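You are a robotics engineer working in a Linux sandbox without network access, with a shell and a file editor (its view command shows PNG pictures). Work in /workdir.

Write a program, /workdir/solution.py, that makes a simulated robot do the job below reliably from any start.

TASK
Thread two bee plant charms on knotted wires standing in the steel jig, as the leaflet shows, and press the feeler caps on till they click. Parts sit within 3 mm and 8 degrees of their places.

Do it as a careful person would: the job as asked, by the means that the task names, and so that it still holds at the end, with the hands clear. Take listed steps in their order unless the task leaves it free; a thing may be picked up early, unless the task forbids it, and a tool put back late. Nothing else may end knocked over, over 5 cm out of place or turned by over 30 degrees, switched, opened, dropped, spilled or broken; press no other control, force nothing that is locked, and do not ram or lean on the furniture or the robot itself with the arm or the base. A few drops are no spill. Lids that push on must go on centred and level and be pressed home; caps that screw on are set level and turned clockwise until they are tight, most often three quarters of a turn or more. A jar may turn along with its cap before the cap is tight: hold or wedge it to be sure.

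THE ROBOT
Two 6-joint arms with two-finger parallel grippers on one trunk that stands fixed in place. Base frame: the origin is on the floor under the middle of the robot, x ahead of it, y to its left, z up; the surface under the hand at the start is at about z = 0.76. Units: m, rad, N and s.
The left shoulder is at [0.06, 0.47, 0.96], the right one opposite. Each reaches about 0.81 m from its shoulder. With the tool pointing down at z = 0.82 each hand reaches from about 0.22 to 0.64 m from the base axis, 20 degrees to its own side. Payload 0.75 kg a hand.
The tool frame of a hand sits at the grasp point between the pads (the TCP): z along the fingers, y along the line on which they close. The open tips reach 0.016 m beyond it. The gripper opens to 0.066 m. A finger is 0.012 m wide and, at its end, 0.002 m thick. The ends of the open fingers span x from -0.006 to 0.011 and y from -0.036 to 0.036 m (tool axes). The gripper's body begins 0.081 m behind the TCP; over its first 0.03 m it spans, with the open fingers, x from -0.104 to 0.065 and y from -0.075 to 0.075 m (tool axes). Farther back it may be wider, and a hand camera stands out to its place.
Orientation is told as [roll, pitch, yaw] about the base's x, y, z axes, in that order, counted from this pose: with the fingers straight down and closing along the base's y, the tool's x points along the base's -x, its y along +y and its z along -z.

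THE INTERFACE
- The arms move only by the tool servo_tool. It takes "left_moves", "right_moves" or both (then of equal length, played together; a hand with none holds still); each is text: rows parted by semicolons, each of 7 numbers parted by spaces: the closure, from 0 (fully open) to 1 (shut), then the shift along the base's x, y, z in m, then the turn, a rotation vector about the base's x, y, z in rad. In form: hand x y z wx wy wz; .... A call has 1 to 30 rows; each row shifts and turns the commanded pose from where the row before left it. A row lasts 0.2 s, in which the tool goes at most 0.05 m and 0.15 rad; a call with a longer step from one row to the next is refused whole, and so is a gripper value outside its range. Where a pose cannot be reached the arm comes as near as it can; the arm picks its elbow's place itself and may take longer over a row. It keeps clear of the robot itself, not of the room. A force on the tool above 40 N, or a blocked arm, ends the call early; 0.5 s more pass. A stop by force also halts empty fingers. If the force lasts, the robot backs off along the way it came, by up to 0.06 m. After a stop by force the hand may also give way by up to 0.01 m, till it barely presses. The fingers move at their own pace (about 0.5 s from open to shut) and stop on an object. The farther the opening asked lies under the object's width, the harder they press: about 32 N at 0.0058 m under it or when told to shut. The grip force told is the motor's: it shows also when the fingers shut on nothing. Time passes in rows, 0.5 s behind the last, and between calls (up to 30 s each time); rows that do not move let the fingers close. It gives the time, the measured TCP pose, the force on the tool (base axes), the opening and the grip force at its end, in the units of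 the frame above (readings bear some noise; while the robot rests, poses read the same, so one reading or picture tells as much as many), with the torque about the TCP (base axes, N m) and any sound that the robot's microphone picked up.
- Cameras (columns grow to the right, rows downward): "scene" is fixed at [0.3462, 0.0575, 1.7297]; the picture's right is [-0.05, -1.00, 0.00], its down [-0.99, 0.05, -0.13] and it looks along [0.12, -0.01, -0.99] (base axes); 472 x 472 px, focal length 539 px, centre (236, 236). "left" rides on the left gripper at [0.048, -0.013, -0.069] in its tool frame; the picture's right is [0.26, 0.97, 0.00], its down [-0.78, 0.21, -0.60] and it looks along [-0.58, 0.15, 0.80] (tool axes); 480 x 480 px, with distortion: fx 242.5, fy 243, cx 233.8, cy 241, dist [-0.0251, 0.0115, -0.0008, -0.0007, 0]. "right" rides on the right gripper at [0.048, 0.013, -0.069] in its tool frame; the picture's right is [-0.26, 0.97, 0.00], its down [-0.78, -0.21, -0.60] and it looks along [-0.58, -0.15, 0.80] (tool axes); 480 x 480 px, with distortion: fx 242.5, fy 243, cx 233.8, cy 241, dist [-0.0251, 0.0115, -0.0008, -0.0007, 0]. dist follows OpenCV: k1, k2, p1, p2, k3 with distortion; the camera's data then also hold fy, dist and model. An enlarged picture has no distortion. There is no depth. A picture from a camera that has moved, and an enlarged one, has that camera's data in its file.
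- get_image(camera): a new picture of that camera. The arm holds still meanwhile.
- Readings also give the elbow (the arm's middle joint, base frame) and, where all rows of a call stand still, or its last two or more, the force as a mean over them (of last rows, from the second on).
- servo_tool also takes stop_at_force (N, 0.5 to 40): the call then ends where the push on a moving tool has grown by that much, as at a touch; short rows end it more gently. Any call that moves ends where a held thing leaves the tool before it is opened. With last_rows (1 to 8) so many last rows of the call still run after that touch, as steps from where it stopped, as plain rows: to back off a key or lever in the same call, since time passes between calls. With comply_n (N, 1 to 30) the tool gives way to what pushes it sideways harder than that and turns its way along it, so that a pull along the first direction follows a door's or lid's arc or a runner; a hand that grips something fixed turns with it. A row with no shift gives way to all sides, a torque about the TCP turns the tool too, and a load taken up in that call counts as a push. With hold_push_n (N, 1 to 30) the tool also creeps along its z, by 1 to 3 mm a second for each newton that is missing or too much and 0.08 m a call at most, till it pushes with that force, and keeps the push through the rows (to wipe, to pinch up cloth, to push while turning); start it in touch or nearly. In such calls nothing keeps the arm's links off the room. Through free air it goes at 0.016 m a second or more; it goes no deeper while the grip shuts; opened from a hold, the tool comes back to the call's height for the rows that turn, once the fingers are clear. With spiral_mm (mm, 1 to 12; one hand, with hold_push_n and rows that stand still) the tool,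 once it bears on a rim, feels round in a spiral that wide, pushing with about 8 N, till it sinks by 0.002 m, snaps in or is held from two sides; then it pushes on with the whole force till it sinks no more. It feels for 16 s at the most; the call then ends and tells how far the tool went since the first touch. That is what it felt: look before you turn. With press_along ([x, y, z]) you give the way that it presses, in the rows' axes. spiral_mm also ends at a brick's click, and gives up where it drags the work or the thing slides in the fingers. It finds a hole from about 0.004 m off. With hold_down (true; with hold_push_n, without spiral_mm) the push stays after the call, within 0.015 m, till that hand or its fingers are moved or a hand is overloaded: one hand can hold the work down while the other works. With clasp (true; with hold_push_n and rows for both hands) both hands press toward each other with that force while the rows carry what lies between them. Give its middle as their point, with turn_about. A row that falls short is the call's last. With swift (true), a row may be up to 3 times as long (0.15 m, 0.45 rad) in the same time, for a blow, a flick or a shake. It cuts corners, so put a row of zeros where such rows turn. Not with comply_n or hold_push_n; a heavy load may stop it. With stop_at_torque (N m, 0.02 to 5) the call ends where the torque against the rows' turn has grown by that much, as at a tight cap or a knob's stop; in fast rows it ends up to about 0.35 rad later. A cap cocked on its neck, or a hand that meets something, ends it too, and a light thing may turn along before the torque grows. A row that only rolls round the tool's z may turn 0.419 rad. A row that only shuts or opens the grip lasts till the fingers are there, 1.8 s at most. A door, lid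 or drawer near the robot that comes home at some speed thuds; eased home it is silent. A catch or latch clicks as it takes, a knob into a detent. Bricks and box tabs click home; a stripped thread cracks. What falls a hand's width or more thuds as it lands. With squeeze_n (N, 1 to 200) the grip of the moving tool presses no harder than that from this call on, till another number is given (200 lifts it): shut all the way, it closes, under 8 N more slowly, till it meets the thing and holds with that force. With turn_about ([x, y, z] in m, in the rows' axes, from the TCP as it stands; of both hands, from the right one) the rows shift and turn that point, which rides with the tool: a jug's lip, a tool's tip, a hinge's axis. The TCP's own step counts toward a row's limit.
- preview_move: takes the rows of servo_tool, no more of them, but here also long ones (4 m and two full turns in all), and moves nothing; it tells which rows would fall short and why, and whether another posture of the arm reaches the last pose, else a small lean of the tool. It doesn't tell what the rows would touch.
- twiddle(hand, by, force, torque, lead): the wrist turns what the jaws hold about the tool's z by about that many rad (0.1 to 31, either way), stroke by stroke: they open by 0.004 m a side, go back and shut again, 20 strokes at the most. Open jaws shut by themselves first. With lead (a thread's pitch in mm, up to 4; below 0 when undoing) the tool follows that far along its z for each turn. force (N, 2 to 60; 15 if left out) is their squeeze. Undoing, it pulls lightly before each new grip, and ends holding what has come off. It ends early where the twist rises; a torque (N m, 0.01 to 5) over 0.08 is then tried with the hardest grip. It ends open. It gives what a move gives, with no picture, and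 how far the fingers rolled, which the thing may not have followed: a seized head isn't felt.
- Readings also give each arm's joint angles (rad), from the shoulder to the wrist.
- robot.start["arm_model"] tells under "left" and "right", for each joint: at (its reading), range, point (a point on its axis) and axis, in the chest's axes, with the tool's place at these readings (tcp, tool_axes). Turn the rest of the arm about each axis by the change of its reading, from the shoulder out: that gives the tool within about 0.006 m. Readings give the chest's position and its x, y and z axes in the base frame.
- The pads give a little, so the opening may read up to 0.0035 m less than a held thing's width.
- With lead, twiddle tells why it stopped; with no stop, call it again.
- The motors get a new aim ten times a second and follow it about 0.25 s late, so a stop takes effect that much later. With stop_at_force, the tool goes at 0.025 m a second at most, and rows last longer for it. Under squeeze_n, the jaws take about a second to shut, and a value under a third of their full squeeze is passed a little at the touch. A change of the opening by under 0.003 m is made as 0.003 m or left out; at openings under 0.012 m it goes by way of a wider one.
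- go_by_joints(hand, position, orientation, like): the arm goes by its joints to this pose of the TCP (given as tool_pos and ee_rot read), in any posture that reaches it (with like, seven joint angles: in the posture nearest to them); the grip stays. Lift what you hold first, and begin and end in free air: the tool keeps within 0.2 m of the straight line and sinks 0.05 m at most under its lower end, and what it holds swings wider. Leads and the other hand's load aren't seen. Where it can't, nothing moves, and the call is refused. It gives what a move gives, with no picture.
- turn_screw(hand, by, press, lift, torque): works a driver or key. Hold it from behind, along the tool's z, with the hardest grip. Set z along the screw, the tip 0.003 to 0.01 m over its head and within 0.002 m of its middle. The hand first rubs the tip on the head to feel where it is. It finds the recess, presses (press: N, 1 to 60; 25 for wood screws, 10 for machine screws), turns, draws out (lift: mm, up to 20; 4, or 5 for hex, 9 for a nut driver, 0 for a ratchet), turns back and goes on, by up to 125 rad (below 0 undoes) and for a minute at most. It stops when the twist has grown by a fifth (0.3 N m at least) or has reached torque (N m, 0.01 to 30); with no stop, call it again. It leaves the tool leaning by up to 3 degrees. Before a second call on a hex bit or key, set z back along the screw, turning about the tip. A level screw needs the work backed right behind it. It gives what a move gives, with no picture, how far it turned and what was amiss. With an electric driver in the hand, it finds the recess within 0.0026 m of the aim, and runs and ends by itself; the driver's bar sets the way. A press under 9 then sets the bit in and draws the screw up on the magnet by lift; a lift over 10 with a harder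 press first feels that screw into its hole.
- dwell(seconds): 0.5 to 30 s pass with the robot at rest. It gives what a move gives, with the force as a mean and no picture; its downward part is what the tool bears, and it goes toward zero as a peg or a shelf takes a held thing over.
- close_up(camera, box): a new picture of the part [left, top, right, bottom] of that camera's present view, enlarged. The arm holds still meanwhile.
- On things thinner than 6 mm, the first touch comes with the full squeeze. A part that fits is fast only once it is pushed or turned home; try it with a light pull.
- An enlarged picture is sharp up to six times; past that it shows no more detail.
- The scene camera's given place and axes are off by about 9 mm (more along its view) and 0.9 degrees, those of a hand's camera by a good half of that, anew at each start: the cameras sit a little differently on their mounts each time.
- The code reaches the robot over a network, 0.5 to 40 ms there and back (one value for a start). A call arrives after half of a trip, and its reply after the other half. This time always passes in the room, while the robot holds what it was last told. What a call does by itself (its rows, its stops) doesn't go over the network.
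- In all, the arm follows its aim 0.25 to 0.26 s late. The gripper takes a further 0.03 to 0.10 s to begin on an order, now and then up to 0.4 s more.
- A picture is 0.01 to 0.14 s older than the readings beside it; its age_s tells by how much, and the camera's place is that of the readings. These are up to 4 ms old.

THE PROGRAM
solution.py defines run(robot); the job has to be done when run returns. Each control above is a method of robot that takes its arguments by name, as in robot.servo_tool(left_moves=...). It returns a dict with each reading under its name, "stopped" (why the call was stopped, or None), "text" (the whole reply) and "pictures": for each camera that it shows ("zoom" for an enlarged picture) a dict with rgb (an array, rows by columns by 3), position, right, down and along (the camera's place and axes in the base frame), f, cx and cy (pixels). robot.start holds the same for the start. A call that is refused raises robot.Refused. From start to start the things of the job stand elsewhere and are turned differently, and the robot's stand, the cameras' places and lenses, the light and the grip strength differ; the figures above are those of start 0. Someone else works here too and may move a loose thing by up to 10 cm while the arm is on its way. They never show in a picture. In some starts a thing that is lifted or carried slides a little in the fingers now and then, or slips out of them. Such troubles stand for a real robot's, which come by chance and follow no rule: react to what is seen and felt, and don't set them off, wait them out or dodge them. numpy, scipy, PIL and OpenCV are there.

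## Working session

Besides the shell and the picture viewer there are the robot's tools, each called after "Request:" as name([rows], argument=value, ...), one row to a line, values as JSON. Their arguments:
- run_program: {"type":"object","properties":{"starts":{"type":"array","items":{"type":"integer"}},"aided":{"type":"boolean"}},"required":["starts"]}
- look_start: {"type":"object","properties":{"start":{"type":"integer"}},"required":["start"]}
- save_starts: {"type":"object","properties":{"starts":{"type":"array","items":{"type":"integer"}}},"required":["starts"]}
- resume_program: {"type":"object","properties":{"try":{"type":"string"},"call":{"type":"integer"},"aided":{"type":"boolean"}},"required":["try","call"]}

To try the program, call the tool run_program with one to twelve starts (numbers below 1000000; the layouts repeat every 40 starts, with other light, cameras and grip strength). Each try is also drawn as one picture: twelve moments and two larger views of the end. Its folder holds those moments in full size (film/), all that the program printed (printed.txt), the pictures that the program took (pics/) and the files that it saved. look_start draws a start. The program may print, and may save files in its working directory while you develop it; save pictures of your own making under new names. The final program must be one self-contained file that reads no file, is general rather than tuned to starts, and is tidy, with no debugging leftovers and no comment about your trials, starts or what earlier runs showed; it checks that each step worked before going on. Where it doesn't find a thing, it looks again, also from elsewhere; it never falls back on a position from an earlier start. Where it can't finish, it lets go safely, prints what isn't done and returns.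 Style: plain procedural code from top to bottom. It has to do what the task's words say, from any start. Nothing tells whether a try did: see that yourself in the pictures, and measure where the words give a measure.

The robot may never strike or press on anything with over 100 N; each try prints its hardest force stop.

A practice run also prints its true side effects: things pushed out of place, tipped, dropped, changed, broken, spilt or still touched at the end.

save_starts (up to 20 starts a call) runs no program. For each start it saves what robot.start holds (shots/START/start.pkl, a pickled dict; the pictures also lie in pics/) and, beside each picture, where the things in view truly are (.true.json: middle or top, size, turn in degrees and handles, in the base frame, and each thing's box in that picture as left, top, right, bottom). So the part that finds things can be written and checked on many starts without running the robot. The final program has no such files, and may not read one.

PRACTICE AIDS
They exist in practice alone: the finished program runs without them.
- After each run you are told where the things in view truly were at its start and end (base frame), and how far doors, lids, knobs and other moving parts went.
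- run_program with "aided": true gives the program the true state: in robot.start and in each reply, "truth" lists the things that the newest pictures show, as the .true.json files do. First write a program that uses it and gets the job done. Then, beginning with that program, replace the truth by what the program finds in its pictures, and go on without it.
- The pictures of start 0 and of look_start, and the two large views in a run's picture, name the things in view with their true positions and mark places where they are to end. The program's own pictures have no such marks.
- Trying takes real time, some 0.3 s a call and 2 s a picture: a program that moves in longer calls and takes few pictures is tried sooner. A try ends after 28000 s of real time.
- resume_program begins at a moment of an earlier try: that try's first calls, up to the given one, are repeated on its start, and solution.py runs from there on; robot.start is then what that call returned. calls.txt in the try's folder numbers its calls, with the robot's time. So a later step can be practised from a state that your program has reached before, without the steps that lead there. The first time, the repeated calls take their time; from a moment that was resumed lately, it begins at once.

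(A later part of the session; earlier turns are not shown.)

```bash
cd /workdir; cat src/50_handle.py src/52_board.py
```

```text
# ---------------------------------------------------------------- taking parts, laying them down and pushing them

def move_off(hand, way, careful):
    """Shifts the tool along a way, the first part of it in small steps."""
    start = tool_pose(hand)
    if pushed(hand, 4):
        relax(hand)
    glide(hand, PAD, carry(start, PAD) + careful * unit(way), 4, 2, way)
    straight(hand, shift(way) @ start)


def withdraw(hand):
    """Takes the fingers away from what lies between them, along the freest line."""
    tool, steps = tool_pose(hand), np.array([2.0, 4, 7, 10, 14, 19, 25, 32, 42])
    ways = unit(np.vstack([UP, RNG.normal(0, 0.5, (200, 3)) + unit(UP - tool[:3, 2])]))
    joints = joints_for(hand, shift(ways[:, None] * steps[:, None]) @ tool, 0.08)
    room, usable = np.full(joints.shape[:2], -3.0), ~np.isnan(joints[..., 0])
    if usable.any():
        room[usable] = clearance(hand, joints[usable], ARM[hand]["opening"], obstacles(hand, anywhere=0))
    best = (np.exp(-room / 2).sum(1) - 0.2 * ways[:, 2]).argmin()
    log("  withdraw", ways[best], room[best])  #DEV
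    move_off(hand, steps[-1] * ways[best], 14)


def let_go(hand, rest):
    """Opens the fingers and withdraws them from a part that then comes to a resting pose."""
    arm, thing = ARM[hand], ARM[hand]["held"]
    if pushed(hand, 3):
        relax(hand)
    arm["held"] = None
    set_fingers(hand, arm["opening"] + (12 if 14 < arm["opening"] < 30 else 9))
    if thing:
        thing.update(pose=rest, doubt=0)
    withdraw(hand)


def own_view(hand, thing):
    """A picture of a thing at the fingers, from the camera that rides with them."""
    return look(hand, middle_of(thing), span_of(thing), 0.02)


def still_there(hand, thing, reach):
    """Corrects the pose of a thing by the camera of the hand that reaches for it. False if it has moved."""
    fit = refit(thing, [own_view(hand, thing)], reach, 0.03)
    if believed(fit, 8):
        sight = unit(middle_of(thing) - camera_pose(hand)[:3, 3])
        thing["pose"] = shift(sight * ((middle_of(thing) - middle_of(dict(thing, pose=fit["pose"]))) @ sight)) @ fit["pose"]
    return borne_out(fit, 0.48)


def reach_for(hand, thing, grip):
    """Brings the open fingers around a thing. False if it has moved or they don't get there."""
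    def tool(height):
        return shift(height * away) @ thing["pose"] @ inverse(grip)

    away = unit((thing["pose"] @ inverse(grip))[:3, 2] * [-1, -1, -0.5]) if thing["kind"] == "wire" else UP
    if not travel(hand, joints_for(hand, tool(lifts_of(thing)[-1]))) or not still_there(hand, thing, 2.5):
        return False
    straight(hand, tool(lifts_of(thing)[-1] - 15))
    for allowed in (1.4, 1.8, 2.4):
        glide(hand, PAD, carry(tool(9), PAD), 4, 2, -away)
        if not still_there(hand, thing, 1.5):
            return False
        glide(hand, PAD, carry(tool(0), PAD), 3, 0.8, -away)
        miss = carry(inverse(tool_pose(hand)) @ tool(0), PAD) - PAD
        log("  at grip", miss, STATE["reply"][hand + "_force"])  #DEV
        if length(miss) < allowed:
            return True
        if pushed(hand, 4):
            relax(hand)
        glide(hand, PAD, carry(tool(15), PAD), 4, 2, away)
    return False


def grasp(hand, thing, picks, number):
    """Shuts the fingers on a thing with one of the grips that were weighed for it. False if they don't hold it."""
    kind, arm = thing["kind"], ARM[hand]
    grip, opening = picks[hand][1][number], picks[hand][2][number]
    log("grasp", kind, hand, show(thing["pose"]), "width", GRIPS[kind]["width"][number], "open", opening, "cost", picks[hand][0][number].round(1), "tool z", (thing["pose"] @ inverse(grip))[:3, 2], "x", (thing["pose"] @ inverse(grip))[:3, 0])  #DEV
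    park(OTHER[hand])
    shape_fingers(hand, opening)
    if reach_for(hand, thing, grip):
        set_fingers(hand, 0, dict(wings=12, cap=200).get(kind, 15))
        log("  shut", arm["opening"], STATE["reply"][hand + "_finger_force"])  #DEV
        if -4 < arm["opening"] - GRIPS[kind]["width"][number] < 2.5:
            held = inverse(tool_pose(hand)) @ thing["pose"]
            held[1, 3] = grip[1, 3]
            thing.update(grip=held, width=arm["opening"], free=GRIPS[kind]["free"][number])
            arm["held"] = thing
            return True
        set_fingers(hand, opening)
    if length(carry(tool_pose(hand), PAD) - middle_of(thing)) < 60:
        withdraw(hand)
    thing.update(doubt=6, failed=thing.get("failed", []) + [thing["pose"] @ inverse(grip)])
    return False


def take(hand, thing, picks, number):
    """Picks a loose part up. False if it isn't in the hand afterwards."""
    place = thing["pose"]
    if not grasp(hand, thing, picks, number):
        return False
    move_off(hand, lifts_of(thing)[-1] * UP, 28 if thing["kind"] == "wire" else 12)
    if not ARM[hand]["held"]:
        STATE["things"].append(dict(thing, pose=place, doubt=6, failed=thing.get("failed", []) + [tool_pose(hand)]))
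    return ARM[hand]["held"] is thing


def regard_as(hand, pose):
    """Takes the held part to be at a world pose."""
    ARM[hand]["held"].update(pose=pose, grip=inverse(tool_pose(hand)) @ pose)


def hold_out(hand, thing):
    """Holds a part out between the arms: a wire upright, a bead with its mouth toward the other hand."""
    wanted = -UP if thing["kind"] == "wire" else unit([-0.3, -SIDE[hand], 0.3])
    tools = frame(Rotation.from_quat(RNG.normal(size=(3000, 4))).as_matrix(), carry(ARM[hand]["base"], [425, 0, 960])) @ shift(-PAD)
    joints = joints_for(hand, tools)
    cost = 0.3 * effort(hand, joints) + 4 * (tools @ thing["grip"])[:, :3, 2] @ wanted + SIDE[hand] * tools[:, 1, 2]
    joints = joints[np.argsort(cost)[:60]]
    room = clearance(hand, joints, ARM[hand]["opening"], obstacles(hand, [thing]), load_balls(thing["kind"], thing["grip"]))
    return any(travel(hand, goal) for goal in joints[room > 10][:12:3])


def watching_span(thing):
    """How wide a picture has to be to show a held part and the fingers."""
    return max(span_of(thing) + 14, thing["width"] + 45, 56)


def study(hand, thing):
    """Finds exactly how a part sits in the fingers, with the cameras of both hands. False if that stays in doubt."""
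    kind, views = thing["kind"], []
    if not (park(OTHER[hand]) and hold_out(hand, thing) and ARM[hand]["held"]):
        return False
    elevations, facing = ((-20, 35), np.zeros(3)) if kind == "wire" else ((-30, 75), -2 * thing["pose"][:3, 2])
    for _ in range(2):
        eyes = [camera_pose(hand)[:3, 3], carry(tool_pose(hand), -100 * UP)] + eyes_of(views)
        views += [aligned(view, hand) for view in look_from_elsewhere(OTHER[hand], thing, eyes, elevations, facing, watching_span(thing))]
    views.append(own_view(hand, thing))
    if not ARM[hand]["held"]:
        return False
    pivot, fits = tool_pose(hand) @ shift(PAD), []
    for pitch in np.radians([0, 25, -25, 50, -50, 75, -75, 100, -100]):
        fits.append(refit(thing, views, 3, 0.25, pivot @ spin(1, pitch) @ inverse(pivot) @ thing["pose"]))
        fit = best_fit(fits)
        if believed(fit, 40) and borne_out(fit, 0.5):
            break
    log("  studied", show(fit["pose"]), twist_between(thing["grip"], inverse(tool_pose(hand)) @ fit["pose"]) * [57, 57, 57, 1, 1, 1], fit["scores"], round(fit["evidence"]), fit["pieces"].round())  #DEV
    if believed(fit, 40):
        regard_as(hand, fit["pose"])
    return believed(fit, 40) and len(views) > 1


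def lay_down(hand, hole):
    """Lays the held part on a free spot, turned so that it is easily taken again and threaded at a hole."""
    thing = ARM[hand]["held"]
    plan, turns = plan_relays(thing, hole), spin(2, TURNS[:None if thing["kind"] in ROUND else 1])
    as_held = pointing(np.zeros(3), np.arange(-90, 91, 15), 25) @ thing["grip"]
    as_held[:, :3, 3] = (1 - min(load_balls(thing["kind"], frame(as_held[0, :3, :3])) @ [0, 0, 1, -1])) * UP
    poses = np.vstack([(plan["poses"][:, None] @ turns).reshape(-1, 4, 4), as_held, shift(3 * UP) @ as_held])
    onward = np.repeat(np.minimum(plan["from_rest"], 20), len(turns), 1)
    onward = np.pad(onward, ((0, 0), (0, 2 * len(as_held))), constant_values=25)
    rests, _, costs = lay_costs(hand, thing, plan["spots"], poses, present_grip(thing), np.where(onward[0] < 25, 0.35, 1)[:, None], 2.7)
    costs = costs + onward[:, rests] + 3 * np.abs((poses[rests] @ inverse(thing["grip"]))[:, 2, 1])
    park(OTHER[hand])
    for choice in np.argsort(costs, None)[:24:3]:
        spot, number = np.unravel_index(choice, costs.shape)
        rest = shift(plan["spots"][spot]) @ poses[rests[number]]
        log("lay down", show(rest), costs[spot, number].round(1))  #DEV
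        if np.isfinite(costs[spot, number]) and travel(hand, joints_for(hand, shift(35 * UP) @ rest @ inverse(thing["grip"]))):
            straight(hand, shift(14 * UP) @ rest @ inverse(thing["grip"]))
            glide(hand, thing["grip"][:3, 3], rest[:3, 3] - 0.8 * UP, 3, 0.7, -UP)
            log("  laid", show(thing["pose"]), STATE["reply"][hand + "_force"])  #DEV
            let_go(hand, rest)
            thing.update(doubt=6, failed=[])
            break
    return not ARM[hand]["held"]


def pushed_poses(thing, tools, ways, stroke):
    """Where strokes of the shut fingers along level ways would leave a part."""
    balls, fingers = SHAPES[thing["kind"]]["balls"], np.array(finger_balls(0))[:42]
    poses, rows = np.tile(thing["pose"], (len(tools), 1, 1)), np.arange(len(tools))
    gyration = np.mean(length(balls[:, :3]) ** 2) + 20
    for step in np.arange(1, stroke + 1):
        centres = carry(poses, balls[:, :3])
        apart = centres[:, :, None] - carry(shift(step * ways) @ tools, fingers[:, :3])[:, None]
        depth = (balls[:, 3:] + fingers[:, 3] - length(apart)).reshape(len(tools), -1)
        touched, finger = np.divmod(depth.argmax(1), len(fingers))
        normal = unit(unit(apart[rows, touched, finger] * [1, 1, 0]) + 0.3 * ways)
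        lever = np.cross(centres[rows, touched] - poses[:, :3, 3], normal)[:, 2]
        slide = np.maximum(depth.max(1), 0) / (1 + lever ** 2 / gyration)
        poses = frame(spin(2, slide * lever / gyration)[:, :3, :3] @ poses[:, :3, :3], poses[:, :3, 3] + slide[:, None] * normal)
    return poses


def remoteness(poses):
    """How far parts lie beyond where they are handy: toward the end of the arms' reach, or toward the table's near edge."""
    reach = np.minimum(*[length((poses[..., :3, 3] - shoulder_of(hand))[..., :2]) for hand in HANDS])
    return np.maximum(reach - 640, 0) + 4 * np.maximum(-120 - (inverse(STATE["table"]) @ poses)[..., 0, 3], 0)


def plan_pushes(hand, thing, others, stroke, count=12000):
    """Random strokes of the shut fingers that would bring a part into the open: cost, tool at the start, way, and its new pose."""
    balls, draw = load_balls(thing["kind"], thing["pose"]), lambda low, high: RNG.uniform(low, high, count)
    floor = MAT_TOP * (np.abs(thing["pose"][:2, 3]) < BOARD).all()
    ways, aims = spin(2, draw(-np.pi, np.pi))[:, :3, 0], balls[RNG.integers(len(balls), size=count)]
    starts = aims[:, :3] - ways * (aims[:, 3] + draw(2, 9))[:, None] + RNG.normal(0, 3, (count, 3))
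    starts[:, 2] = floor + draw(1.5, 5)
    tools = pointing(starts, draw(-130, 70) * SIDE[hand], draw(0, 50), draw(-180, 180)) @ shift([-PAD[0], 0, -TIP])
    costs, things = np.zeros(count), surroundings(others)
    for run, lifts, around in ((0, lifts_of(thing), np.vstack([things, thing_boxes(thing)])), (stroke / 2, (0,), things), (stroke, (0, 12, 35), things)):
        usable = np.isfinite(costs)
        costs[usable] += reach_cost(hand, shift(run * ways[usable]) @ tools[usable], np.zeros(usable.sum()), around, lifts) / 2
    best = np.argsort(costs)[:min(400, np.isfinite(costs).sum())]
    if len(best) == 0:
        return []
    poses = pushed_poses(thing, tools[best], ways[best], stroke)
    walls = np.delete(things, [0, 1][:1 + (floor > 0)], 0)
    before = gaps(balls[:, :3], balls[:, 3], walls, 18)
    room = gaps(carry(poses, SHAPES[thing["kind"]]["balls"][:, :3]), balls[:, 3], walls, 18)
    moved = length(carry(inverse(thing["pose"]) @ poses, SHAPES[thing["kind"]]["balls"][:, :3]) - SHAPES[thing["kind"]]["balls"][:, :3]).mean(1)
    outward = remoteness(poses) - remoteness(thing["pose"])
    usable = (room.min(1) > min(before.min(), 0) - 1.5) & (moved > 3) & (outward < 25)
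    costs = costs[best] - 0.4 * (room.mean(1) - before.mean()) - 0.05 * moved + 0.1 * outward
    return [(costs[k], hand, tools[best[k]], ways[best[k]] * stroke, poses[k]) for k in np.argsort(costs) if usable[k]]


def least_pick_cost(thing, others):
    return min(pick_cost(hand, thing, others)[0].min() for hand in HANDS)


def choose_push(thing):
    """The stroke after which, or after a few more like it, a part is most easily taken; None if there is none."""
    def outcome(push):
        poses = [np.linalg.matrix_power(push[4] @ inverse(thing["pose"]), more) @ push[4] for more in range(3)]
        return push[0] + min(min(least_pick_cost(dict(thing, pose=pose), others), 8) + 1.5 * more for more, pose in enumerate(poses))

    others, unlike = all_but(thing), []
    for push in sorted((push for hand in HANDS for stroke in (12, 24) for push in plan_pushes(hand, thing, others, stroke)), key=lambda push: push[0]):
        if len(unlike) < 16 and all(np.abs((push[4] - other[4])[:3] * [30, 30, 30, 1]).max() > 6 for other in unlike):
            unlike.append(push)
    return min(unlike, key=outcome, default=None)


def push_free(thing):
    """Pushes a part that no grip reaches a little way into the open. False if that can't be done either."""
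    push = choose_push(thing)
    if push is None:
        return False
    _, hand, tool, way, pose = push
    log("push", thing["kind"], hand, show(thing["pose"]), "->", show(pose), "from", carry(tool, PAD), "way", way, "tool z", tool[:3, 2], "y", tool[:3, 1], round(push[0], 1))  #DEV
    park(OTHER[hand])
    shape_fingers(hand, 0, 15)
    grip, tip = inverse(tool) @ thing["pose"], np.array([PAD[0], 0, TIP])
    if reach_for(hand, thing, grip):
        glide(hand, tip, carry(thing["pose"] @ inverse(grip), tip) + way, 3, 1.5, way)
        log("  pushed to", carry(tool_pose(hand), tip), STATE["reply"][hand + "_force"])  #DEV
        thing["pose"] = pose
    withdraw(hand)
    thing["doubt"] = 10
    return True


# ---------------------------------------------------------------- sliding the board away from parts at its rim

SLIDE = 37.0  # the board stays within this distance of where it was found
GIVE = 7.0  # how much less the board slides than the joints tell, as the arm bends


def on_table(thing):
    return (np.abs(thing["pose"][:2, 3]) > BOARD).any()


def rim_gap(kind, pose):
    """How far a part on the table is from the board's rim."""
    balls = load_balls(kind, pose)
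    return ((np.abs(balls[:, :2]) - BOARD).max(1) - balls[:, 3]).min()


def shift_world(change):
    """Notes that all but the board and its load has moved, as seen from the board. Its rim shoves parts that it meets."""
    STATE["table"] = change @ STATE["table"]
    for hand in HANDS:
        ARM[hand]["base"] = change @ ARM[hand]["base"]
    for thing in STATE["things"]:
        pose, shoved = thing["pose"].copy(), 0
        if on_table(thing):
            back, least = unit(pose[:3, 3] - carry(change, pose[:3, 3])), min(rim_gap(thing["kind"], pose), 0)
            pose = change @ pose
            while rim_gap(thing["kind"], pose) < least - 1 and shoved < 2 * SLIDE:
                pose, shoved = shift(back) @ pose, shoved + 1
        thing.update(pose=pose, shoved=shoved)


def note_slide(change):
    """Like shift_world(), and the loose parts have to be looked at again."""
    shift_world(change)
    log("  board now", show(inverse(STATE["table"])), [(thing["kind"], thing["shoved"]) for thing in STATE["things"] if thing["shoved"]])  #DEV
    for thing in STATE["things"]:
        if "hole" not in thing:
            thing["doubt"] = max(thing["doubt"], 2 + 3 * on_table(thing) + 5 * (thing["shoved"] > 0))


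def follow_board(views):
    """Notes how far the board has slid unawares, by some whole pictures, and returns them with their poses set right."""
    rows, misses, trust = [], [], 1
    for view in views:
        if fit := search_board(view):
            x, y = view["pose"][:2, 3]
            rows.append(fit[1][:, 2:5] @ [[1, 0, 0], [-y, 1, 0], [x, 0, 1]])
            misses.append(fit[1] @ twist_between(view["pose"], fit[0]))
    if len(rows) < 3:
        return views
    for slack in (60, 30, 15, 8, 5, 5):
        turn, x, y = motion = np.linalg.lstsq(np.vstack(np.multiply(rows, trust)), np.multiply(np.array(misses)[..., None], trust).ravel(), rcond=None)[0]
        trust = 1 / (1 + (length(misses - rows @ motion)[:, None, None] / slack) ** 2)
    log("  follow", round(np.degrees(turn), 2), round(x, 1), round(y, 1), length(misses - rows @ motion).round(1))  #DEV
    change = shift([x, y, 0]) @ spin(2, turn)
    if length(motion * [BOARD[1], 1, 1]) < 2:
        return views
    note_slide(change)
    return [dict(view, pose=change @ view["pose"]) for view in views]


def block_of(hand):
    return np.r_[BLOCKS[HANDS.index(hand)], BLOCK_TOP - 10]


def block_grip(hand, way):
    """A hand's best hold on the block on its side for drawing the board along a way: cost and tool pose."""
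    x, y, heading, lean, roll = (column.ravel() for column in np.meshgrid([-6, -3, 0], [-6, 0, 6], [0, 90, -90], np.arange(0, 61, 10), [0, 180]))
    tools = pointing(block_of(hand) + np.c_[x, y, 0 * x], heading, lean, roll) @ shift(-PAD)
    tools = tools[np.where(heading == 0, y == 0, x == 0)]
    costs = reach_cost(hand, tools, np.full(len(tools), 34), surroundings(STATE["things"]), (0, 12, 35), (1.5, 5))
    costs += strain(joints_for(hand, shift(way) @ tools))
    return costs.min(), tools[costs.argmin()]


def slides():
    """The ways along which each hand draws the board smoothly: toward its shoulder and away from it."""
    ways = [(hand, run * unit((block_of(hand) - shoulder_of(hand)) * [1, 1, 0])) for hand in HANDS for run in (-42, -30, -20, 20, 30, 42)]
    return [(hand, way) for hand, way in ways if length(way - STATE["table"][:3, 3]) < SLIDE]


def drag(hand, way):
    """Draws what the fingers hold slowly along a way, with no more than a moderate force."""
    arm, goal = ARM[hand], tool_pose(hand)[:3, 3] + way + GIVE * unit(way)
    for _ in range(25):
        left = goal - tool_pose(hand)[:3, 3]
        log("   drag", left, round(np.degrees(yaw_of(tool_pose(hand))), 1), STATE["reply"][hand + "_force"], STATE["reply"][hand + "_torque"], arm["opening"])  #DEV
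        if left @ unit(way) < 2 or length(STATE["reply"][hand + "_force"]) > 32:
            break
        step = 4 * unit(unit(way) + np.clip(left[2] / 8, -0.5, 0.5) * UP)
        aim = solve_joints(hand, shift(step @ arm["base"][:3, :3]) @ links(hand, arm["aim"])[2])
        if np.isnan(aim).any() or not send_aims(hand, np.linspace(arm["aim"], aim, 5)[1:]):
            break
    relax(hand)


def slide_board(hand, way):
    """Slides the board along a way by one of its blocks and finds it anew. False if the hand doesn't get there."""
    cost, tool = block_grip(hand, way)
    log("SLIDE", way, hand, round(cost, 1), carry(tool, PAD), "tool z", tool[:3, 2], "x", tool[:3, 0])  #DEV
    park(OTHER[hand])
    shape_fingers(hand, 34)
    if not travel(hand, joints_for(hand, shift(35 * UP) @ tool)):
        return False
    straight(hand, shift(18 * UP) @ tool)
    glide(hand, PAD, carry(tool, PAD), 4, 1.5, -UP)
    set_fingers(hand, 0)
    before = tool_pose(hand)
    log("  block", carry(before, PAD), ARM[hand]["opening"])  #DEV
    if 18 < ARM[hand]["opening"] < 25:
        drag(hand, way)
    turn = spin(2, twist_between(tool_pose(hand), before)[2])
    note_slide(shift((before[:3, 3] - carry(turn, tool_pose(hand)[:3, 3])) * [1, 1, 0]) @ turn)
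    set_fingers(hand, 36)
    withdraw(hand)
    follow_board(survey_views())
    return True
```

```bash
cd /workdir; cat src/55_thread.py src/60_run.py src/dev_hooks.py src/dev_run.py
```

```text
# ---------------------------------------------------------------- threading and pressing

def mouth_of(kind):
    """The point of a part that goes first: the wire's lower end, or the mouth of a bead's hole."""
    return (-WIRE if kind == "wire" else PROFILES[kind][0][0]) * UP


def entrance(hole):
    """Where the next part goes in: the top of the wire, or else the hole of the jig."""
    return stack(hole)[0]["pose"][:3, 3] if stack(hole) else carry(STATE["jig"], [0, HOLES[hole], JIG_TOP])


def over(thing, hole, turn, height):
    """The tool pose that holds a part upright with its mouth at a height over the entrance."""
    pose = frame(seat(thing["kind"], hole, turn)[:3, :3], entrance(hole) + height * UP - mouth_of(thing["kind"]))
    return pose @ inverse(thing["grip"])


def watch(hand, thing, hole, turn):
    """Brings the free hand's camera to where it sees the entrance from across the holding hand's line of sight."""
    def dislike(sides):
        level = unit(sides[:, :2])
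        wires_in_line = np.exp(-(level @ STATE["jig"][:2, 0] / 0.3) ** 2)
        return 3 * (level @ own) ** 2 + 2 * sides[:, 2] ** 2 + (1 if into_jig else 8) * wires_in_line

    at, lowest = entrance(hole), SEATS[thing["kind"]] + DROPS[thing["kind"]] + mouth_of(thing["kind"])[2] - entrance(hole)[2]
    postures = [joints_for(hand, over(thing, hole, turn, height)) for height in np.linspace(lowest, 20, 4)[:3]]
    ARM[hand]["sweep"] = [joints for joints in postures if not np.isnan(joints[0])]
    own, into_jig = unit((camera_pose(hand)[:3, 3] - at)[:2]), thing["kind"] == "wire"
    marks = at + np.outer([1, 4, 10, 20, 30, 45] if into_jig else [-12, -6, -3, 0, 3, 10, 17, 22], UP)
    placed = place_camera(OTHER[hand], marks, 50, (120, 330), (10, 55) if into_jig else (-10, 50), dislike, [thing])
    ARM[hand]["sweep"] = []
    return placed


def locate_entrance(hole, views, reach):
    """Finds the jig, or the wire at a hole, in views that are taken as exact. False if one of them doesn't show it."""
    views, standing = [dict(view, slack=0.1) for view in views], stack(hole)
    if not standing:
        fit = fit_jig(views, reach)
        if shown_by_all(fit, 20):
            STATE["jig"] = fit["pose"]
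        return shown_by_all(fit, 20)
    seen = False
    if standing[-1]["kind"] in ("wings", "head"):
        fit = refit(standing[-1], views, reach, 0.05)
        if shown_by_all(fit, 12):
            STATE["jig"] = shift((fit["pose"][2, 3] - standing[-1]["pose"][2, 3]) * UP) @ STATE["jig"]
            lean_through(hole, fit["pose"][:3, 3])
            seen, reach = True, 1.2
    fit = fit_wire(standing[0], views, reach)
    if shown_by_all(fit, 8):
        lean_through(hole, fit["pose"][:3, 3])
    return seen or shown_by_all(fit, 8)


def measure(hand, thing, hole, reach):
    """Looks with both hands whether the held part has slid, and where the entrance is. False if that isn't seen."""
    if not ARM[hand]["held"]:
        return False
    kind, span = thing["kind"], watching_span(thing) + 25 * (thing["kind"] == "wire")
    at = (entrance(hole) + middle_of(thing)) / 2 - 6 * UP
    views = [look(hand, at, span, 0.02), aligned(look(OTHER[hand], at, span), hand)]
    kept = refine(kind, thing["pose"], views, (1e-3,) * 3 + (0.02,) * 3, [thing], (0.8, 0.5, 0.35, 0.35))
    fit = refit(thing, views, 2.5, 0.15)
    log("  kept", kept["scores"], round(kept["evidence"]), kept["offsets"][1])  #DEV
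    if believed(fit, 20) and fit["evidence"] > 1.15 * kept["evidence"] + 3:
        log("  SLID")  #DEV
        regard_as(hand, fit["pose"])
    else:
        fit = kept
    if fit["scores"][1] > SURE:
        views[1] = dict(views[1], centre=views[1]["centre"] + fit["offsets"][1] * scale_at(views[1], at))
    return locate_entrance(hole, views, reach) and fit["score"] > 0.5


def enter(hand, thing, hole, turn):
    """Brings the held part's mouth down through the entrance, anew each time that it comes to bear on something."""
    mouth = mouth_of(thing["kind"])
    for attempt in range(4):
        if not measure(hand, thing, hole, 6):
            break
        straight(hand, over(thing, hole, turn, 14))
        glide(hand, carry(thing["grip"], mouth), entrance(hole) + 6 * UP, 3, 1.5, -UP)
        if measure(hand, thing, hole, 3):
            aside = spin(2, RNG.uniform(0, 7))[:3, 0] * 0.5 * (attempt > 1)
            glide(hand, carry(thing["grip"], mouth), entrance(hole) + aside - 5 * UP, 2.5, 1.2, -UP)
            seen = measure(hand, thing, hole, 4)
            place = carry(thing["pose"], mouth) - entrance(hole)
            log("  in", seen, place, STATE["reply"][hand + "_force"])  #DEV
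            if clicked() or (seen and place[2] < -2.8 and length(place[:2]) < 1.8):
                return True
        height = (carry(thing["pose"], mouth) - entrance(hole))[2]
        move_off(hand, (18 - height) * UP, max(6 - height, 3))
    return False


def clicked():
    return "snap" in STATE["heard"] or "click" in STATE["heard"]


def press(hand, tip, lowest):
    """Presses a tool point straight down, ever harder, until there is a click or it has come down to a height."""
    arm, start = ARM[hand], carry(tool_pose(hand), tip)
    for _ in range(16):
        place, per_joint = tip_slopes(hand, tip)
        log("   press", place, STATE["reply"][hand + "_force"], STATE["heard"])  #DEV
        if clicked() or place[2] < lowest or STATE["reply"][hand + "_force"][2] > 28:
            break
        back = arm["base"][:3, :3].T @ (start - place) * [0.6, 0.6, 0]
        aim = arm["aim"] + per_joint @ (-2.2 * UP) / STIFFNESS + np.linalg.solve(jacobian(hand, arm["aim"]), np.r_[0, 0, 0, back])
        if not send_aims(hand, np.linspace(arm["aim"], aim, 3)[1:]):
            break
    relax(hand)


def set_home(hand, thing, hole, turn, drop):
    """Takes a held part that is on its wire down to a height over its seat, or presses it on if it is a cap, and lets go."""
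    rest, mouth = seat(thing["kind"], hole, turn), mouth_of(thing["kind"])
    if thing["kind"] != "cap":
        glide(hand, carry(thing["grip"], mouth), carry(rest, mouth) + drop * UP, 5, 1.2)
    elif hole not in STATE["capped"]:
        press(hand, thing["grip"][:3, 3], SEATS["cap"] - 7)
        STATE["capped"] += [hole] * clicked()
    log("  home", show(thing["pose"]), STATE["reply"][hand + "_force"])  #DEV
    let_go(hand, shift((rest[2, 3] - thing["pose"][2, 3]) * UP) @ thing["pose"])


def thread(hand, thing, hole, turn):
    """Threads the held part at a hole, or stands a wire in it. False if the part stays in the hand or isn't there afterwards."""
    STATE["heard"] = ""
    log("thread", thing["kind"], hand, hole, round(np.degrees(turn)), "tool z", over(thing, hole, turn, 20)[:3, 2], "x", over(thing, hole, turn, 20)[:3, 0])  #DEV
    if not (park(OTHER[hand]) and travel(hand, joints_for(hand, over(thing, hole, turn, 20))) and ARM[hand]["held"]):
        return False
    if any(watch(hand, thing, hole, turn) and enter(hand, thing, hole, turn) for _ in range(2) if ARM[hand]["held"]):
        set_home(hand, thing, hole, turn, DROPS[thing["kind"]])
    STATE["jig"] = shift(-STATE["jig"][2, 3] * UP) @ STATE["jig"]
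    lean_through(hole, entrance(hole))
    if not ARM[hand]["held"] and seen_in_place(thing, hole):
        return True
    find_jig()
    if ARM[hand]["held"]:
        return False
    placed = seen_in_place(thing, hole)
    if not placed:
        forget(thing)
    return placed


def wrong_turn(thing):
    """How far a threaded part is turned about the wire from the nearest turn that the leaflet shows."""
    period = 2 * np.pi if thing["kind"] == "head" else np.pi
    return 0 if thing["kind"] in ROUND else (yaw_of(inverse(STATE["jig"]) @ thing["pose"]) + period / 2) % period - period / 2


def fault_of(thing, turn, height=2.3):
    """What is wrong with a threaded part, given how many degrees and mm it may be off; None if nothing is."""
    high = thing["pose"][2, 3] - SEATS[thing["kind"]]
    if thing["kind"] == "cap" and thing["hole"] not in STATE["capped"]:
        return "has not clicked"
    if abs(np.degrees(wrong_turn(thing))) > turn:
        return "is turned by %.0f degrees" % np.degrees(wrong_turn(thing))
    return "sits %.1f mm too high" % high if high > height else None


def righted(thing):
    """The pose of a threaded part when it is turned right, or as far toward that as one grip allows."""
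    return nudged(thing["pose"], np.r_[-np.clip(wrong_turn(thing), -0.7, 0.7) * UP, 0, 0, 0])


def righting_cost(hand, thing, costs, grips, openings):
    """For each grip on a threaded part, the cost of shutting the fingers, turning it right and going up from there."""
    usable, found = np.isfinite(costs) & GRIPS[thing["kind"]]["free"], np.full(len(costs), np.inf)
    things = surroundings([other for other in all_but(thing) if other is not stack(thing["hole"])[0]])
    stages = ((thing["pose"], GRIPS[thing["kind"]]["width"], (0,), (-0.3, 2)), (righted(thing), openings, lifts_of(thing), (0.4, 7)))
    found[usable] = sum(np.minimum(reach_cost(hand, pose @ inverse(grips[usable]), widths[usable], things, lifts, need), 6)
                        for pose, widths, lifts, need in stages)
    return found


def reseat(thing):
    """Takes hold of a threaded part again, sets it right and looks at it."""
    picks = {hand: pick_cost(hand, thing, all_but(thing)) for hand in HANDS}
    cost, hand, number = best_pick(picks, {hand: righting_cost(hand, thing, *picks[hand]) for hand in HANDS})
    STATE["heard"] = ""
    log("reseat", thing["kind"], fault_of(thing, 5), cost)  #DEV
    if np.isfinite(cost) and grasp(hand, thing, picks, number):
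        views, rolls = [own_view(hand, thing)], np.arange(-3, 4) * 0.2  # a part may roll between the closing fingers
        fits = [refit(thing, views, 1, 0.05, thing["pose"] @ spin(2, roll)) for roll in rolls]
        fit = fits[np.argmax([fit["evidence"] for fit in fits] - 10.0 * (rolls != 0))]
        if believed(fit, 20):
            regard_as(hand, fit["pose"])
        log("  regripped", show(thing["pose"]))  #DEV
        turn = yaw_of(inverse(STATE["jig"]) @ thing["pose"]) - wrong_turn(thing)
        straight(hand, righted(thing) @ inverse(thing["grip"]), 3)
        set_home(hand, thing, thing["hole"], turn, 0.3)
    STATE["things"] = all_but(thing) + [thing]
    thing["doubt"] = 2
    if not inspect(thing) and thing is stack(thing["hole"])[-1]:
        forget(thing)


def worst_fault():
    """The threaded part that is to be set right first, or None. A cap turns the whole charm along, and wings turn the head."""
    for kind in ("cap", *ORDER[:-1]):
        for thing in parts(kind, True):
            if fault_of(thing, 5.5 if kind != "cap" and thing is stack(thing["hole"])[-1] else 6.8):
                return thing
    return None


def look_over(things):
    """Looks anew at those of some threaded parts whose turn matters."""
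    for thing in things:
        if thing["kind"] not in ROUND:
            thing["doubt"] = 1
            inspect(thing)


def set_right():
    """Corrects threaded parts that sit too high, are turned or have not clicked, and looks at their neighbours afterwards."""
    for _ in range(8):
        if not (thing := worst_fault()):
            break
        reseat(thing)
        look_over(other for other in stack(thing["hole"]) if other is not thing)
# ---------------------------------------------------------------- the job

NAMES = dict(wire="wire", tail="tail bead", body="body bead", collar="collar bead", wings="pair of wings", head="head bead", cap="feeler cap")
AWKWARD = 3.5  # the cost from which a grip is too narrow or strained to count on


def prepare():
    """Calibrates both arms on the board and finds the parts. False if the board isn't seen well enough."""
    views = calibrate_arms()
    if not views:
        return False
    for side in (1, -1):
        for kind, place in (("wire", [*BLOCKS[0], 133.3]), ("tail", [-50, 105, 20.3]), ("collar", [-50, 155, 19.5])):
            STATE["things"].append(dict(kind=kind, pose=shift(np.multiply(place, [1, side, 1])), doubt=2))
    survey(views, [])
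    for kind in missing():
        find_parts(kind)
    return True


def cost_when_due(thing):
    """The cost of taking a loose part at its step, when the wires stand in the jig with the earlier parts on them."""
    earlier = ORDER[:ORDER.index(thing["kind"])]
    stacks = [dict(kind=kind, pose=seat(kind, hole)) for kind in earlier for hole in (0, 1)]
    return least_pick_cost(thing, stacks + [other for other in all_but(thing) if other["kind"] not in earlier])


def outlook(thing):
    """The least cost of taking a loose part now, when the first wire has gone to the jig, or at its own step."""
    stages = [all_but(thing)]
    for wire in parts("wire") if len(parts("wire")) == 2 else ():
        stages += [[other for other in stages[0] if other is not wire] + [dict(kind="wire", pose=seat("wire", hole))] for hole in (0, 1)]
    return min([cost_when_due(thing)] + [least_pick_cost(thing, others) for others in stages])


def slide_cost(thing, way):
    """The outlook for a part after the board has slid along a way, with a surcharge for what its rim would shove."""
    things = STATE["things"]
    copies = STATE["things"] = [dict(other) for other in things]
    shift_world(shift(-way))
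    (copy,) = (copy for copy, other in zip(copies, things) if other is thing)
    cost = min(outlook(copy), 10) - 0.12 * min(rim_gap(copy["kind"], copy["pose"]), 20)
    cost += sum(other["shoved"] * dict(body=0.06, cap=0.08).get(other["kind"], 0.03) for other in copies)
    STATE["things"] = []
    shift_world(shift(way))
    STATE["things"] = things
    return cost


def slide_away(thing):
    """Slides the board if that makes a part on it or beside it much easier to take. True if it has."""
    if rim_gap(thing["kind"], thing["pose"]) > 35:
        return False
    options = sorted(((slide_cost(thing, way) + 0.3 * block_grip(hand, way)[0], hand, way) for hand, way in slides()), key=lambda option: option[0])
    as_is = slide_cost(thing, np.zeros(3))
    log("slides", thing["kind"], [(round(option[0], 1), option[2][:2].round()) for option in options], round(as_is, 1))  #DEV
    return any(slide_board(hand, way) for cost, hand, way in options[:4] if cost < as_is - 1)


def fetch_hemmed_in():
    """Moves those loose parts into the open that would be out of reach once both wires stand in the jig before them."""
    for kind in ("body", "wings", "head", "cap"):
        for attempt in range(6):
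            for thing in find_parts(kind):
                if thing.get("judged") is not thing["pose"]:
                    thing.update(judged=thing["pose"], hemmed=thing["pose"][0, 3] > -BOARD[0] and cost_when_due(thing) > AWKWARD, stuck=False)
            hemmed = [thing for thing in parts(kind) if thing["hemmed"] and not thing["stuck"]]
            if not hemmed:
                break
            thing = hemmed[0]
            picks = {hand: pick_cost(hand, thing, all_but(thing)) for hand in HANDS}
            cost, hand, number = best_pick(picks, dict.fromkeys(HANDS, 0))
            log("HEMMED", kind, show(thing["pose"]), cost)  #DEV
            if cost > AWKWARD + attempt / 2 and slide_away(thing):
                continue
            later = cost > AWKWARD and outlook(thing) < min(cost - 1, AWKWARD + 2)
            if not later and cost > AWKWARD + 2 + attempt and push_free(thing):
                continue
            if later or not np.isfinite(cost):
                thing["stuck"] = True
            elif take(hand, thing, picks, number):
                study(hand, thing)
                if ARM[hand]["held"] and not lay_down(hand, int(hand == "right")):
                    return False
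    for thing in STATE["things"]:
        thing["stuck"] = False
    return True


def hindrance(wire, hole):
    """How hard the parts that are still hemmed in would be to take with this wire standing at this hole."""
    after = all_but(wire) + [dict(kind="wire", pose=seat("wire", hole))]
    return sum(min(least_pick_cost(thing, [other for other in after if other is not thing]), 10)
               for thing in STATE["things"] if thing.get("hemmed"))


def choose_next(kind, plans):
    """Which loose part of a kind goes to which hole next: cost, hand, grip's number, part, hole, and all grips' costs."""
    options = []
    for thing in parts(kind):
        picks = {hand: pick_cost(hand, thing, all_but(thing)) for hand in HANDS}
        for hole in open_holes(kind):
            if hole not in plans:
                plans[hole] = {hand: np.minimum(costs, 30) for hand, costs in plan_relays(thing, hole)["from_grip"].items()}
            options.append((*best_pick(picks, plans[hole]), thing, hole, picks))

    def total(option):
        rest = [other[0] for other in options if other[3] is not option[3] and other[4] != option[4]]
        extra = hindrance(option[3], option[4]) if kind == "wire" and rest else 0
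        return 1.05 * min(option[0], 40) + min(rest + [20]) + extra

    log("options", [(round(option[0], 1), option[1], option[3]["pose"][:2, 3].round(), option[4]) for option in options])  #DEV
    return min(options, key=total)


def deliver(hand, thing, hole, limit):
    """Threads a part that was just taken up, unless the way that it is held costs more than a limit."""
    for _ in range(6 if thing["kind"] == "wire" else 2):
        if ARM[hand]["held"] and study(hand, thing):
            (cost,), (turn,) = thread_cost(hand, thing, hole, present_grip(thing), 1.5)
            log("direct", cost)  #DEV
            if cost > limit or thread(hand, thing, hole, turn):
                break
            STATE["in_vain"].setdefault((thing["kind"], hand, hole), []).append(thing["grip"])


def add_part(kind):
    """Gets one more part of a kind to its place. False if it can't."""
    done, plans = len(parts(kind, True)), {}
    for attempt in range(12):
        if not find_parts(kind) or len(parts(kind, True)) > done:
            break
        cost, hand, number, thing, hole, picks = choose_next(kind, plans)
        excess = best_pick(picks, dict.fromkeys(HANDS, 0))[0] - AWKWARD - attempt / 2
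        if kind != "wire" and ((excess > 0 and slide_away(thing)) or (excess > 2 and push_free(thing))):
            continue
        if not np.isfinite(cost):
            thing["doubt"] = 2
        elif take(hand, thing, picks, number):
            deliver(hand, thing, hole, 4 + attempt + 9 * (kind == "wire"))
            if len(parts(kind, True)) > done or (ARM[hand]["held"] and (kind == "wire" or not lay_down(hand, hole))):
                break
            plans = {}
    return len(parts(kind, True)) > done


def assemble():
    """The leaflet's steps in their order, each for both charms. Ends early at a step that can't be done."""
    for kind in ORDER:
        for _ in range(4):
            if len(parts(kind, True)) < 2:
                log("=====", kind, len(parts(kind, True)), round(time.process_time()), "wall", round(time.time() - T0))  #DEV
                if (kind == "wire" and not fetch_hemmed_in()) or not add_part(kind):
                    return
                set_right()
        if len(parts(kind, True)) < 2:
            return
        if kind in ("head", "cap"):
            look_over(stack(0) + stack(1))
            set_right()


def stand_back():
    """Sets down what a hand still holds and takes both hands clear."""
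    for hand in HANDS:
        if ARM[hand]["held"]:
            lay_down(hand, 0)
    for hand in HANDS * 2:
        park(hand)


def report():
    faults = ["%d of 2 are in place: %s" % (len(parts(kind, True)), NAMES[kind]) for kind in ORDER if len(parts(kind, True)) < 2]
    faults += ["a %s %s" % (NAMES[thing["kind"]], fault_of(thing, 8, 3)) for thing in stack(0) + stack(1) if fault_of(thing, 8, 3)]
    print("Not done: " + "; ".join(faults) if faults else "Both charms are threaded and their caps have clicked on.")


def run(robot):
    wake(robot)
    try:
        if prepare():
            assemble()
        else:
            print("The board was not seen well enough to start.")
    except robot.Refused as refusal:
        print("The robot refused a call:", refusal)
    stand_back()
    report()
import pickle, time
np.set_printoptions(precision=2, suppress=True, linewidth=200, legacy="1.25")
TRACE, VIEWS, LOGF, CAP, T0 = [], [], [], 7000, time.time()
def log(*a):
    LOGF.append("%6.1f v%d " % (STATE["reply"]["clock"] if "reply" in STATE else 0, len(VIEWS)) + " ".join(str(x) for x in a))
    open("log.txt", "w").write("\n".join(LOGF) + "\n")
def keep(view, **more):
    v = dict(view, slopes=None, rgb=cv2.imencode(".png", np.uint8(view["rgb"]))[1], clock=STATE["reply"]["clock"], **more)
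    v["cal"] = {h: {k: ARM[h][k] for k in ("base", "offsets", "mount")} for h in HANDS}
    view["n"] = v["n"] = len(VIEWS)
    VIEWS.append(v)
def dump(**more):
    pickle.dump(dict(views=VIEWS, trace=TRACE, arm=ARM, state={k: v for k, v in STATE.items() if k not in ("robot", "reply")}, **more), open("dump.pkl", "wb"))

def note(hand, reply):
    import re
    if reply["clock"] > CAP: raise RuntimeError("sim clock cap")
    if reply["stopped"]: log("STOPPED", hand, reply["stopped"])
    new = set(reply) - STATE.setdefault("keys", set(reply)); STATE["keys"] |= new
    if new: log("KEYS", {k: reply[k] for k in new})
    m = re.findall(r"[^.\n]*(?:click|thud|sound|hear|short)[^.\n]*", reply["text"])
    if m: log("TEXT", m)
def show(pose):
    return "%s yaw %.1f tilt %.1f" % (pose[:3, 3], np.degrees(np.arctan2(pose[1, 0], pose[0, 0])), np.degrees(np.arccos(np.clip(pose[2, 2], -1, 1))))
def mark(views, kind, fit):
    for v, o in zip(views, fit["offsets"]):
        if "n" in v: VIEWS[v["n"]].setdefault("marks", []).append((kind, fit["pose"], o + (v["centre"] - VIEWS[v["n"]]["centre"]) / scale_at(v, fit["pose"][:3, 3]), fit["score"]))
def realign(view, pose):
    VIEWS[view["n"]]["pose"] = pose
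def keep_map(grid, votes):
    STATE["maps"] = STATE.get("maps", 0) + 1
    cv2.imwrite("map%d.png" % STATE["maps"], np.uint8(np.clip(votes[..., [2, 0, 1]] * 300, 0, 255)))
main = run
def run(robot):
    try:
        main(robot)
        for hole in (0, 1):
            for t in stack(hole): log("END", t["kind"], show(t["pose"]))
        log("cpu", time.process_time(), "wall", time.time() - T0)
    except Exception:
        import traceback; log(traceback.format_exc()); print("CRASH", traceback.format_exc()[-600:])
    finally:
        for t in STATE["things"]: t.pop("views", None)
        dump()
```

```bash
cd /workdir; ls runs | tail -14; ls runs/030_start27; cat dev/L.sh; cat dev/dv.py; cat dev/hd.py; ls dev
```

```text
029_start8
029_start9
030_start20
030_start21
030_start22
030_start23
030_start24
030_start25
030_start26
030_start27
030_start28
030_start29
030_start30
030_start31
calls.txt
dump.pkl
film
film.png
log.txt
map1.png
map2.png
pics
printed.txt
solution.py
#!/bin/bash
# L.sh run start [v0 v1] : brief log ; F=1 for full
f=/workdir/runs/$(printf %03d $1)_start$2/log.txt
pat="glide\|KEYS\|^[a-z]"
[ -z "$F" ] && pat="$pat\|refit\|aligned\|kept\|withdraw\|  wire \|  jig \|options\|   press\|candidate\|direct\|at grip\|eyes\|  home\|  shut\|   drag"
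grep -v "$pat" $f | awk -v a=${3:-0} -v b=${4:-9999} '{v=substr($2,2)+0; if (v>=a && v<=b) print}' | sed 's/  */ /g; s/\[ /[/g; s/ \]/]/g' | cut -c1-${W:-150}
from lib import *
import glob
def load(run,start=None):
    f=sorted(glob.glob(f'/workdir/runs/{int(run):03d}_start{"*" if start is None else start}/dump.pkl'))[0]
    D=pickle.load(open(f,'rb')); ARM.update(D['arm']); STATE['table']=np.eye(4); STATE['in_vain']={}; STATE.update(D['state'])
    for v in D['views']: v['png']=v['rgb']; v['rgb']=None
    return D
def V(D,n):
    v=dict(D['views'][n]); v['rgb']=np.float32(cv2.imdecode(v['png'],1)); v['slopes']=tone_slopes(v['rgb'],1.1); v.setdefault('slack',0.5); return v
def img(v,gamma=1): return np.ascontiguousarray(np.uint8(255*(v['rgb'][...,::-1]/255)**gamma))
def dots(im,uv,col=(0,0,255),r=1):
    for u in np.reshape(uv,(-1,2)):
        if np.isfinite(u).all() and abs(u).max()<5000: cv2.circle(im,tuple(np.int32(u*16)),r*16 if r>=1 else int(r*16),col,-1,cv2.LINE_AA,4)
def sheet(ims,n=4,labels=None,flip=True,size=480,f='/workdir/dev/m.png'):
    W=np.zeros((size*((len(ims)+n-1)//n),size*min(n,len(ims)),3),'uint8')
    for k,i in enumerate(ims):
        i=cv2.resize(i,(size,size),interpolation=cv2.INTER_AREA); i=np.ascontiguousarray(i[::-1,::-1]) if flip else i
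        if labels is not None: cv2.putText(i,str(labels[k]),(3,14),0,0.45,(0,0,0),3); cv2.putText(i,str(labels[k]),(3,14),0,0.45,(0,255,255),1)
        W[size*(k//n):size*(k//n+1),size*(k%n):size*(k%n+1)]=i
    cv2.imwrite(f,W)
def rect(v,origin,ex,ez,half,size=640,gamma=0.8,step=2):
    g=(np.arange(size)+0.5)/size*2*half-half
    P=origin+g[None,:,None]*ex-g[:,None,None]*ez
    im=sample(v['rgb'],project(v,P)); im=np.ascontiguousarray(np.uint8(255*(im[...,::-1].clip(0,255)/255)**gamma))
    for a in range(-int(half)//step*step,int(half)+1,step):
        for b in range(-int(half)//step*step,int(half)+1,step):
            cv2.circle(im,(int((a+half)/2/half*size),int((b+half)/2/half*size)),2 if a==0 or b==0 else 1,(0,0,255) if a%10 or b%10 else (0,255,0),-1)
    return im
if __name__=='__main__':
    import sys
    D=load(sys.argv[1],sys.argv[2]); ns=eval(sys.argv[3]); g=float(sys.argv[4]) if len(sys.argv)>4 else 1; sz=int(sys.argv[5]) if len(sys.argv)>5 else 480
    ns=[n for n in ns if n<len(D['views'])]; STATE['things']=[]
    def marked(n):
        v=V(D,n); im=img(v,g)
        for h in HANDS: ARM[h].update(v['cal'][h])
        last={}
        for kind,T,o,sc in v.get('marks',[]): last.setdefault(kind,(T,o))
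        for kind,(T,o) in last.items():
            px=outline(v,SHAPES[kind],T,screens(v),0.7)[1]; dots(im,px+o*scale_at(v,T[:3,3]),(0,0,255) if kind!='wire' else (0,255,0),1)
        return im
    sheet([marked(n) for n in ns],1920//sz,labels=list(ns),size=sz)
from dv import *
import sys
ims=[];lab=[]
for st,ns in ((31,[234,235,236,237,240,241,242,22,23,24,25,33]),(27,[247,249,250,251,252,253,63,64,65,66,67,68])):
    D=load(30,st); STATE['things']=[]
    for n in ns:
        v=V(D,n); im=img(v,0.7)
        for h in HANDS: ARM[h].update(v['cal'][h])
        ms=[m for m in v.get('marks',[]) if m[0]=='head']
        if ms:
            k,T,o,sc=ms[0]; px,_,pc=outline(v,SHAPES[k],T,screens(v),0.7)[1:]; s=scale_at(v,T[:3,3]); dots(im,(px+o*s)[pc>0],(0,0,255),1)
            c=project(v,T[:3,3]); im=cv2.getRectSubPix(im,(int(22*s),)*2,tuple(map(float,c)))
        ims.append(im); lab.append(f'{st}:{n}')
sheet(ims,6,lab,size=300)
L.sh
a.txt
a10.py
a11.py
a12.py
a13.py
a14.py
a3.py
a4.py
a5.py
a6.py
a7.py
a8.py
a9.py
b.txt
b1.py
b10.py
b11.py
b2.py
b3.py
b4.py
b5.py
b6.py
b7.py
b8.py
b9.py
base0.py
c1.py
c10.py
c11.py
c2.py
c3.py
c4.py
c5.py
c6.py
c7.py
c8.py
c9.py
d1.py
d10.py
d2.py
d3.py
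d4.py
d5.py
d6.py
d7.py
d8.py
d9.py
dv.py
dv2.py
e1.py
e2.py
e3.py
e4.py
e5.py
e6.py
e7.py
e8.py
e9.py
ed.py
exp_slide.py
fits_body.pkl
fits_cap.pkl
fits_collar.pkl
fits_head.pkl
fits_tail.pkl
fits_wings.pkl
hd.py
kin0.py
kin1.py
leaf_l.png
leaf_r.png
lean.py
lib.py
lib0.py
lint.py
log.txt
m.png
m1.png
m2.png
m_body.png
m_collar.png
m_head.png
m_tail.png
mont.py
o1
o1.txt
o2
o2.txt
ov.py
ov0.png
ov1.png
p1.py
p2.py
p3.py
p4.py
p5.py
p6.py
plot.py
pnp.pkl
q1.py
q2.py
q3.py
s1.py
s2.py
s3.py
sim.py
src_026
src_027
src_028post
src_028pre
src_029
t1.py
t2.py
t3.py
tr.npy
v0.py
w1.py
w2.py
world.py
x1.py
x2.py
x3.py
x4.py
x5.py
x6.py
x7.py
x8.py
x9.py
xh.py
```

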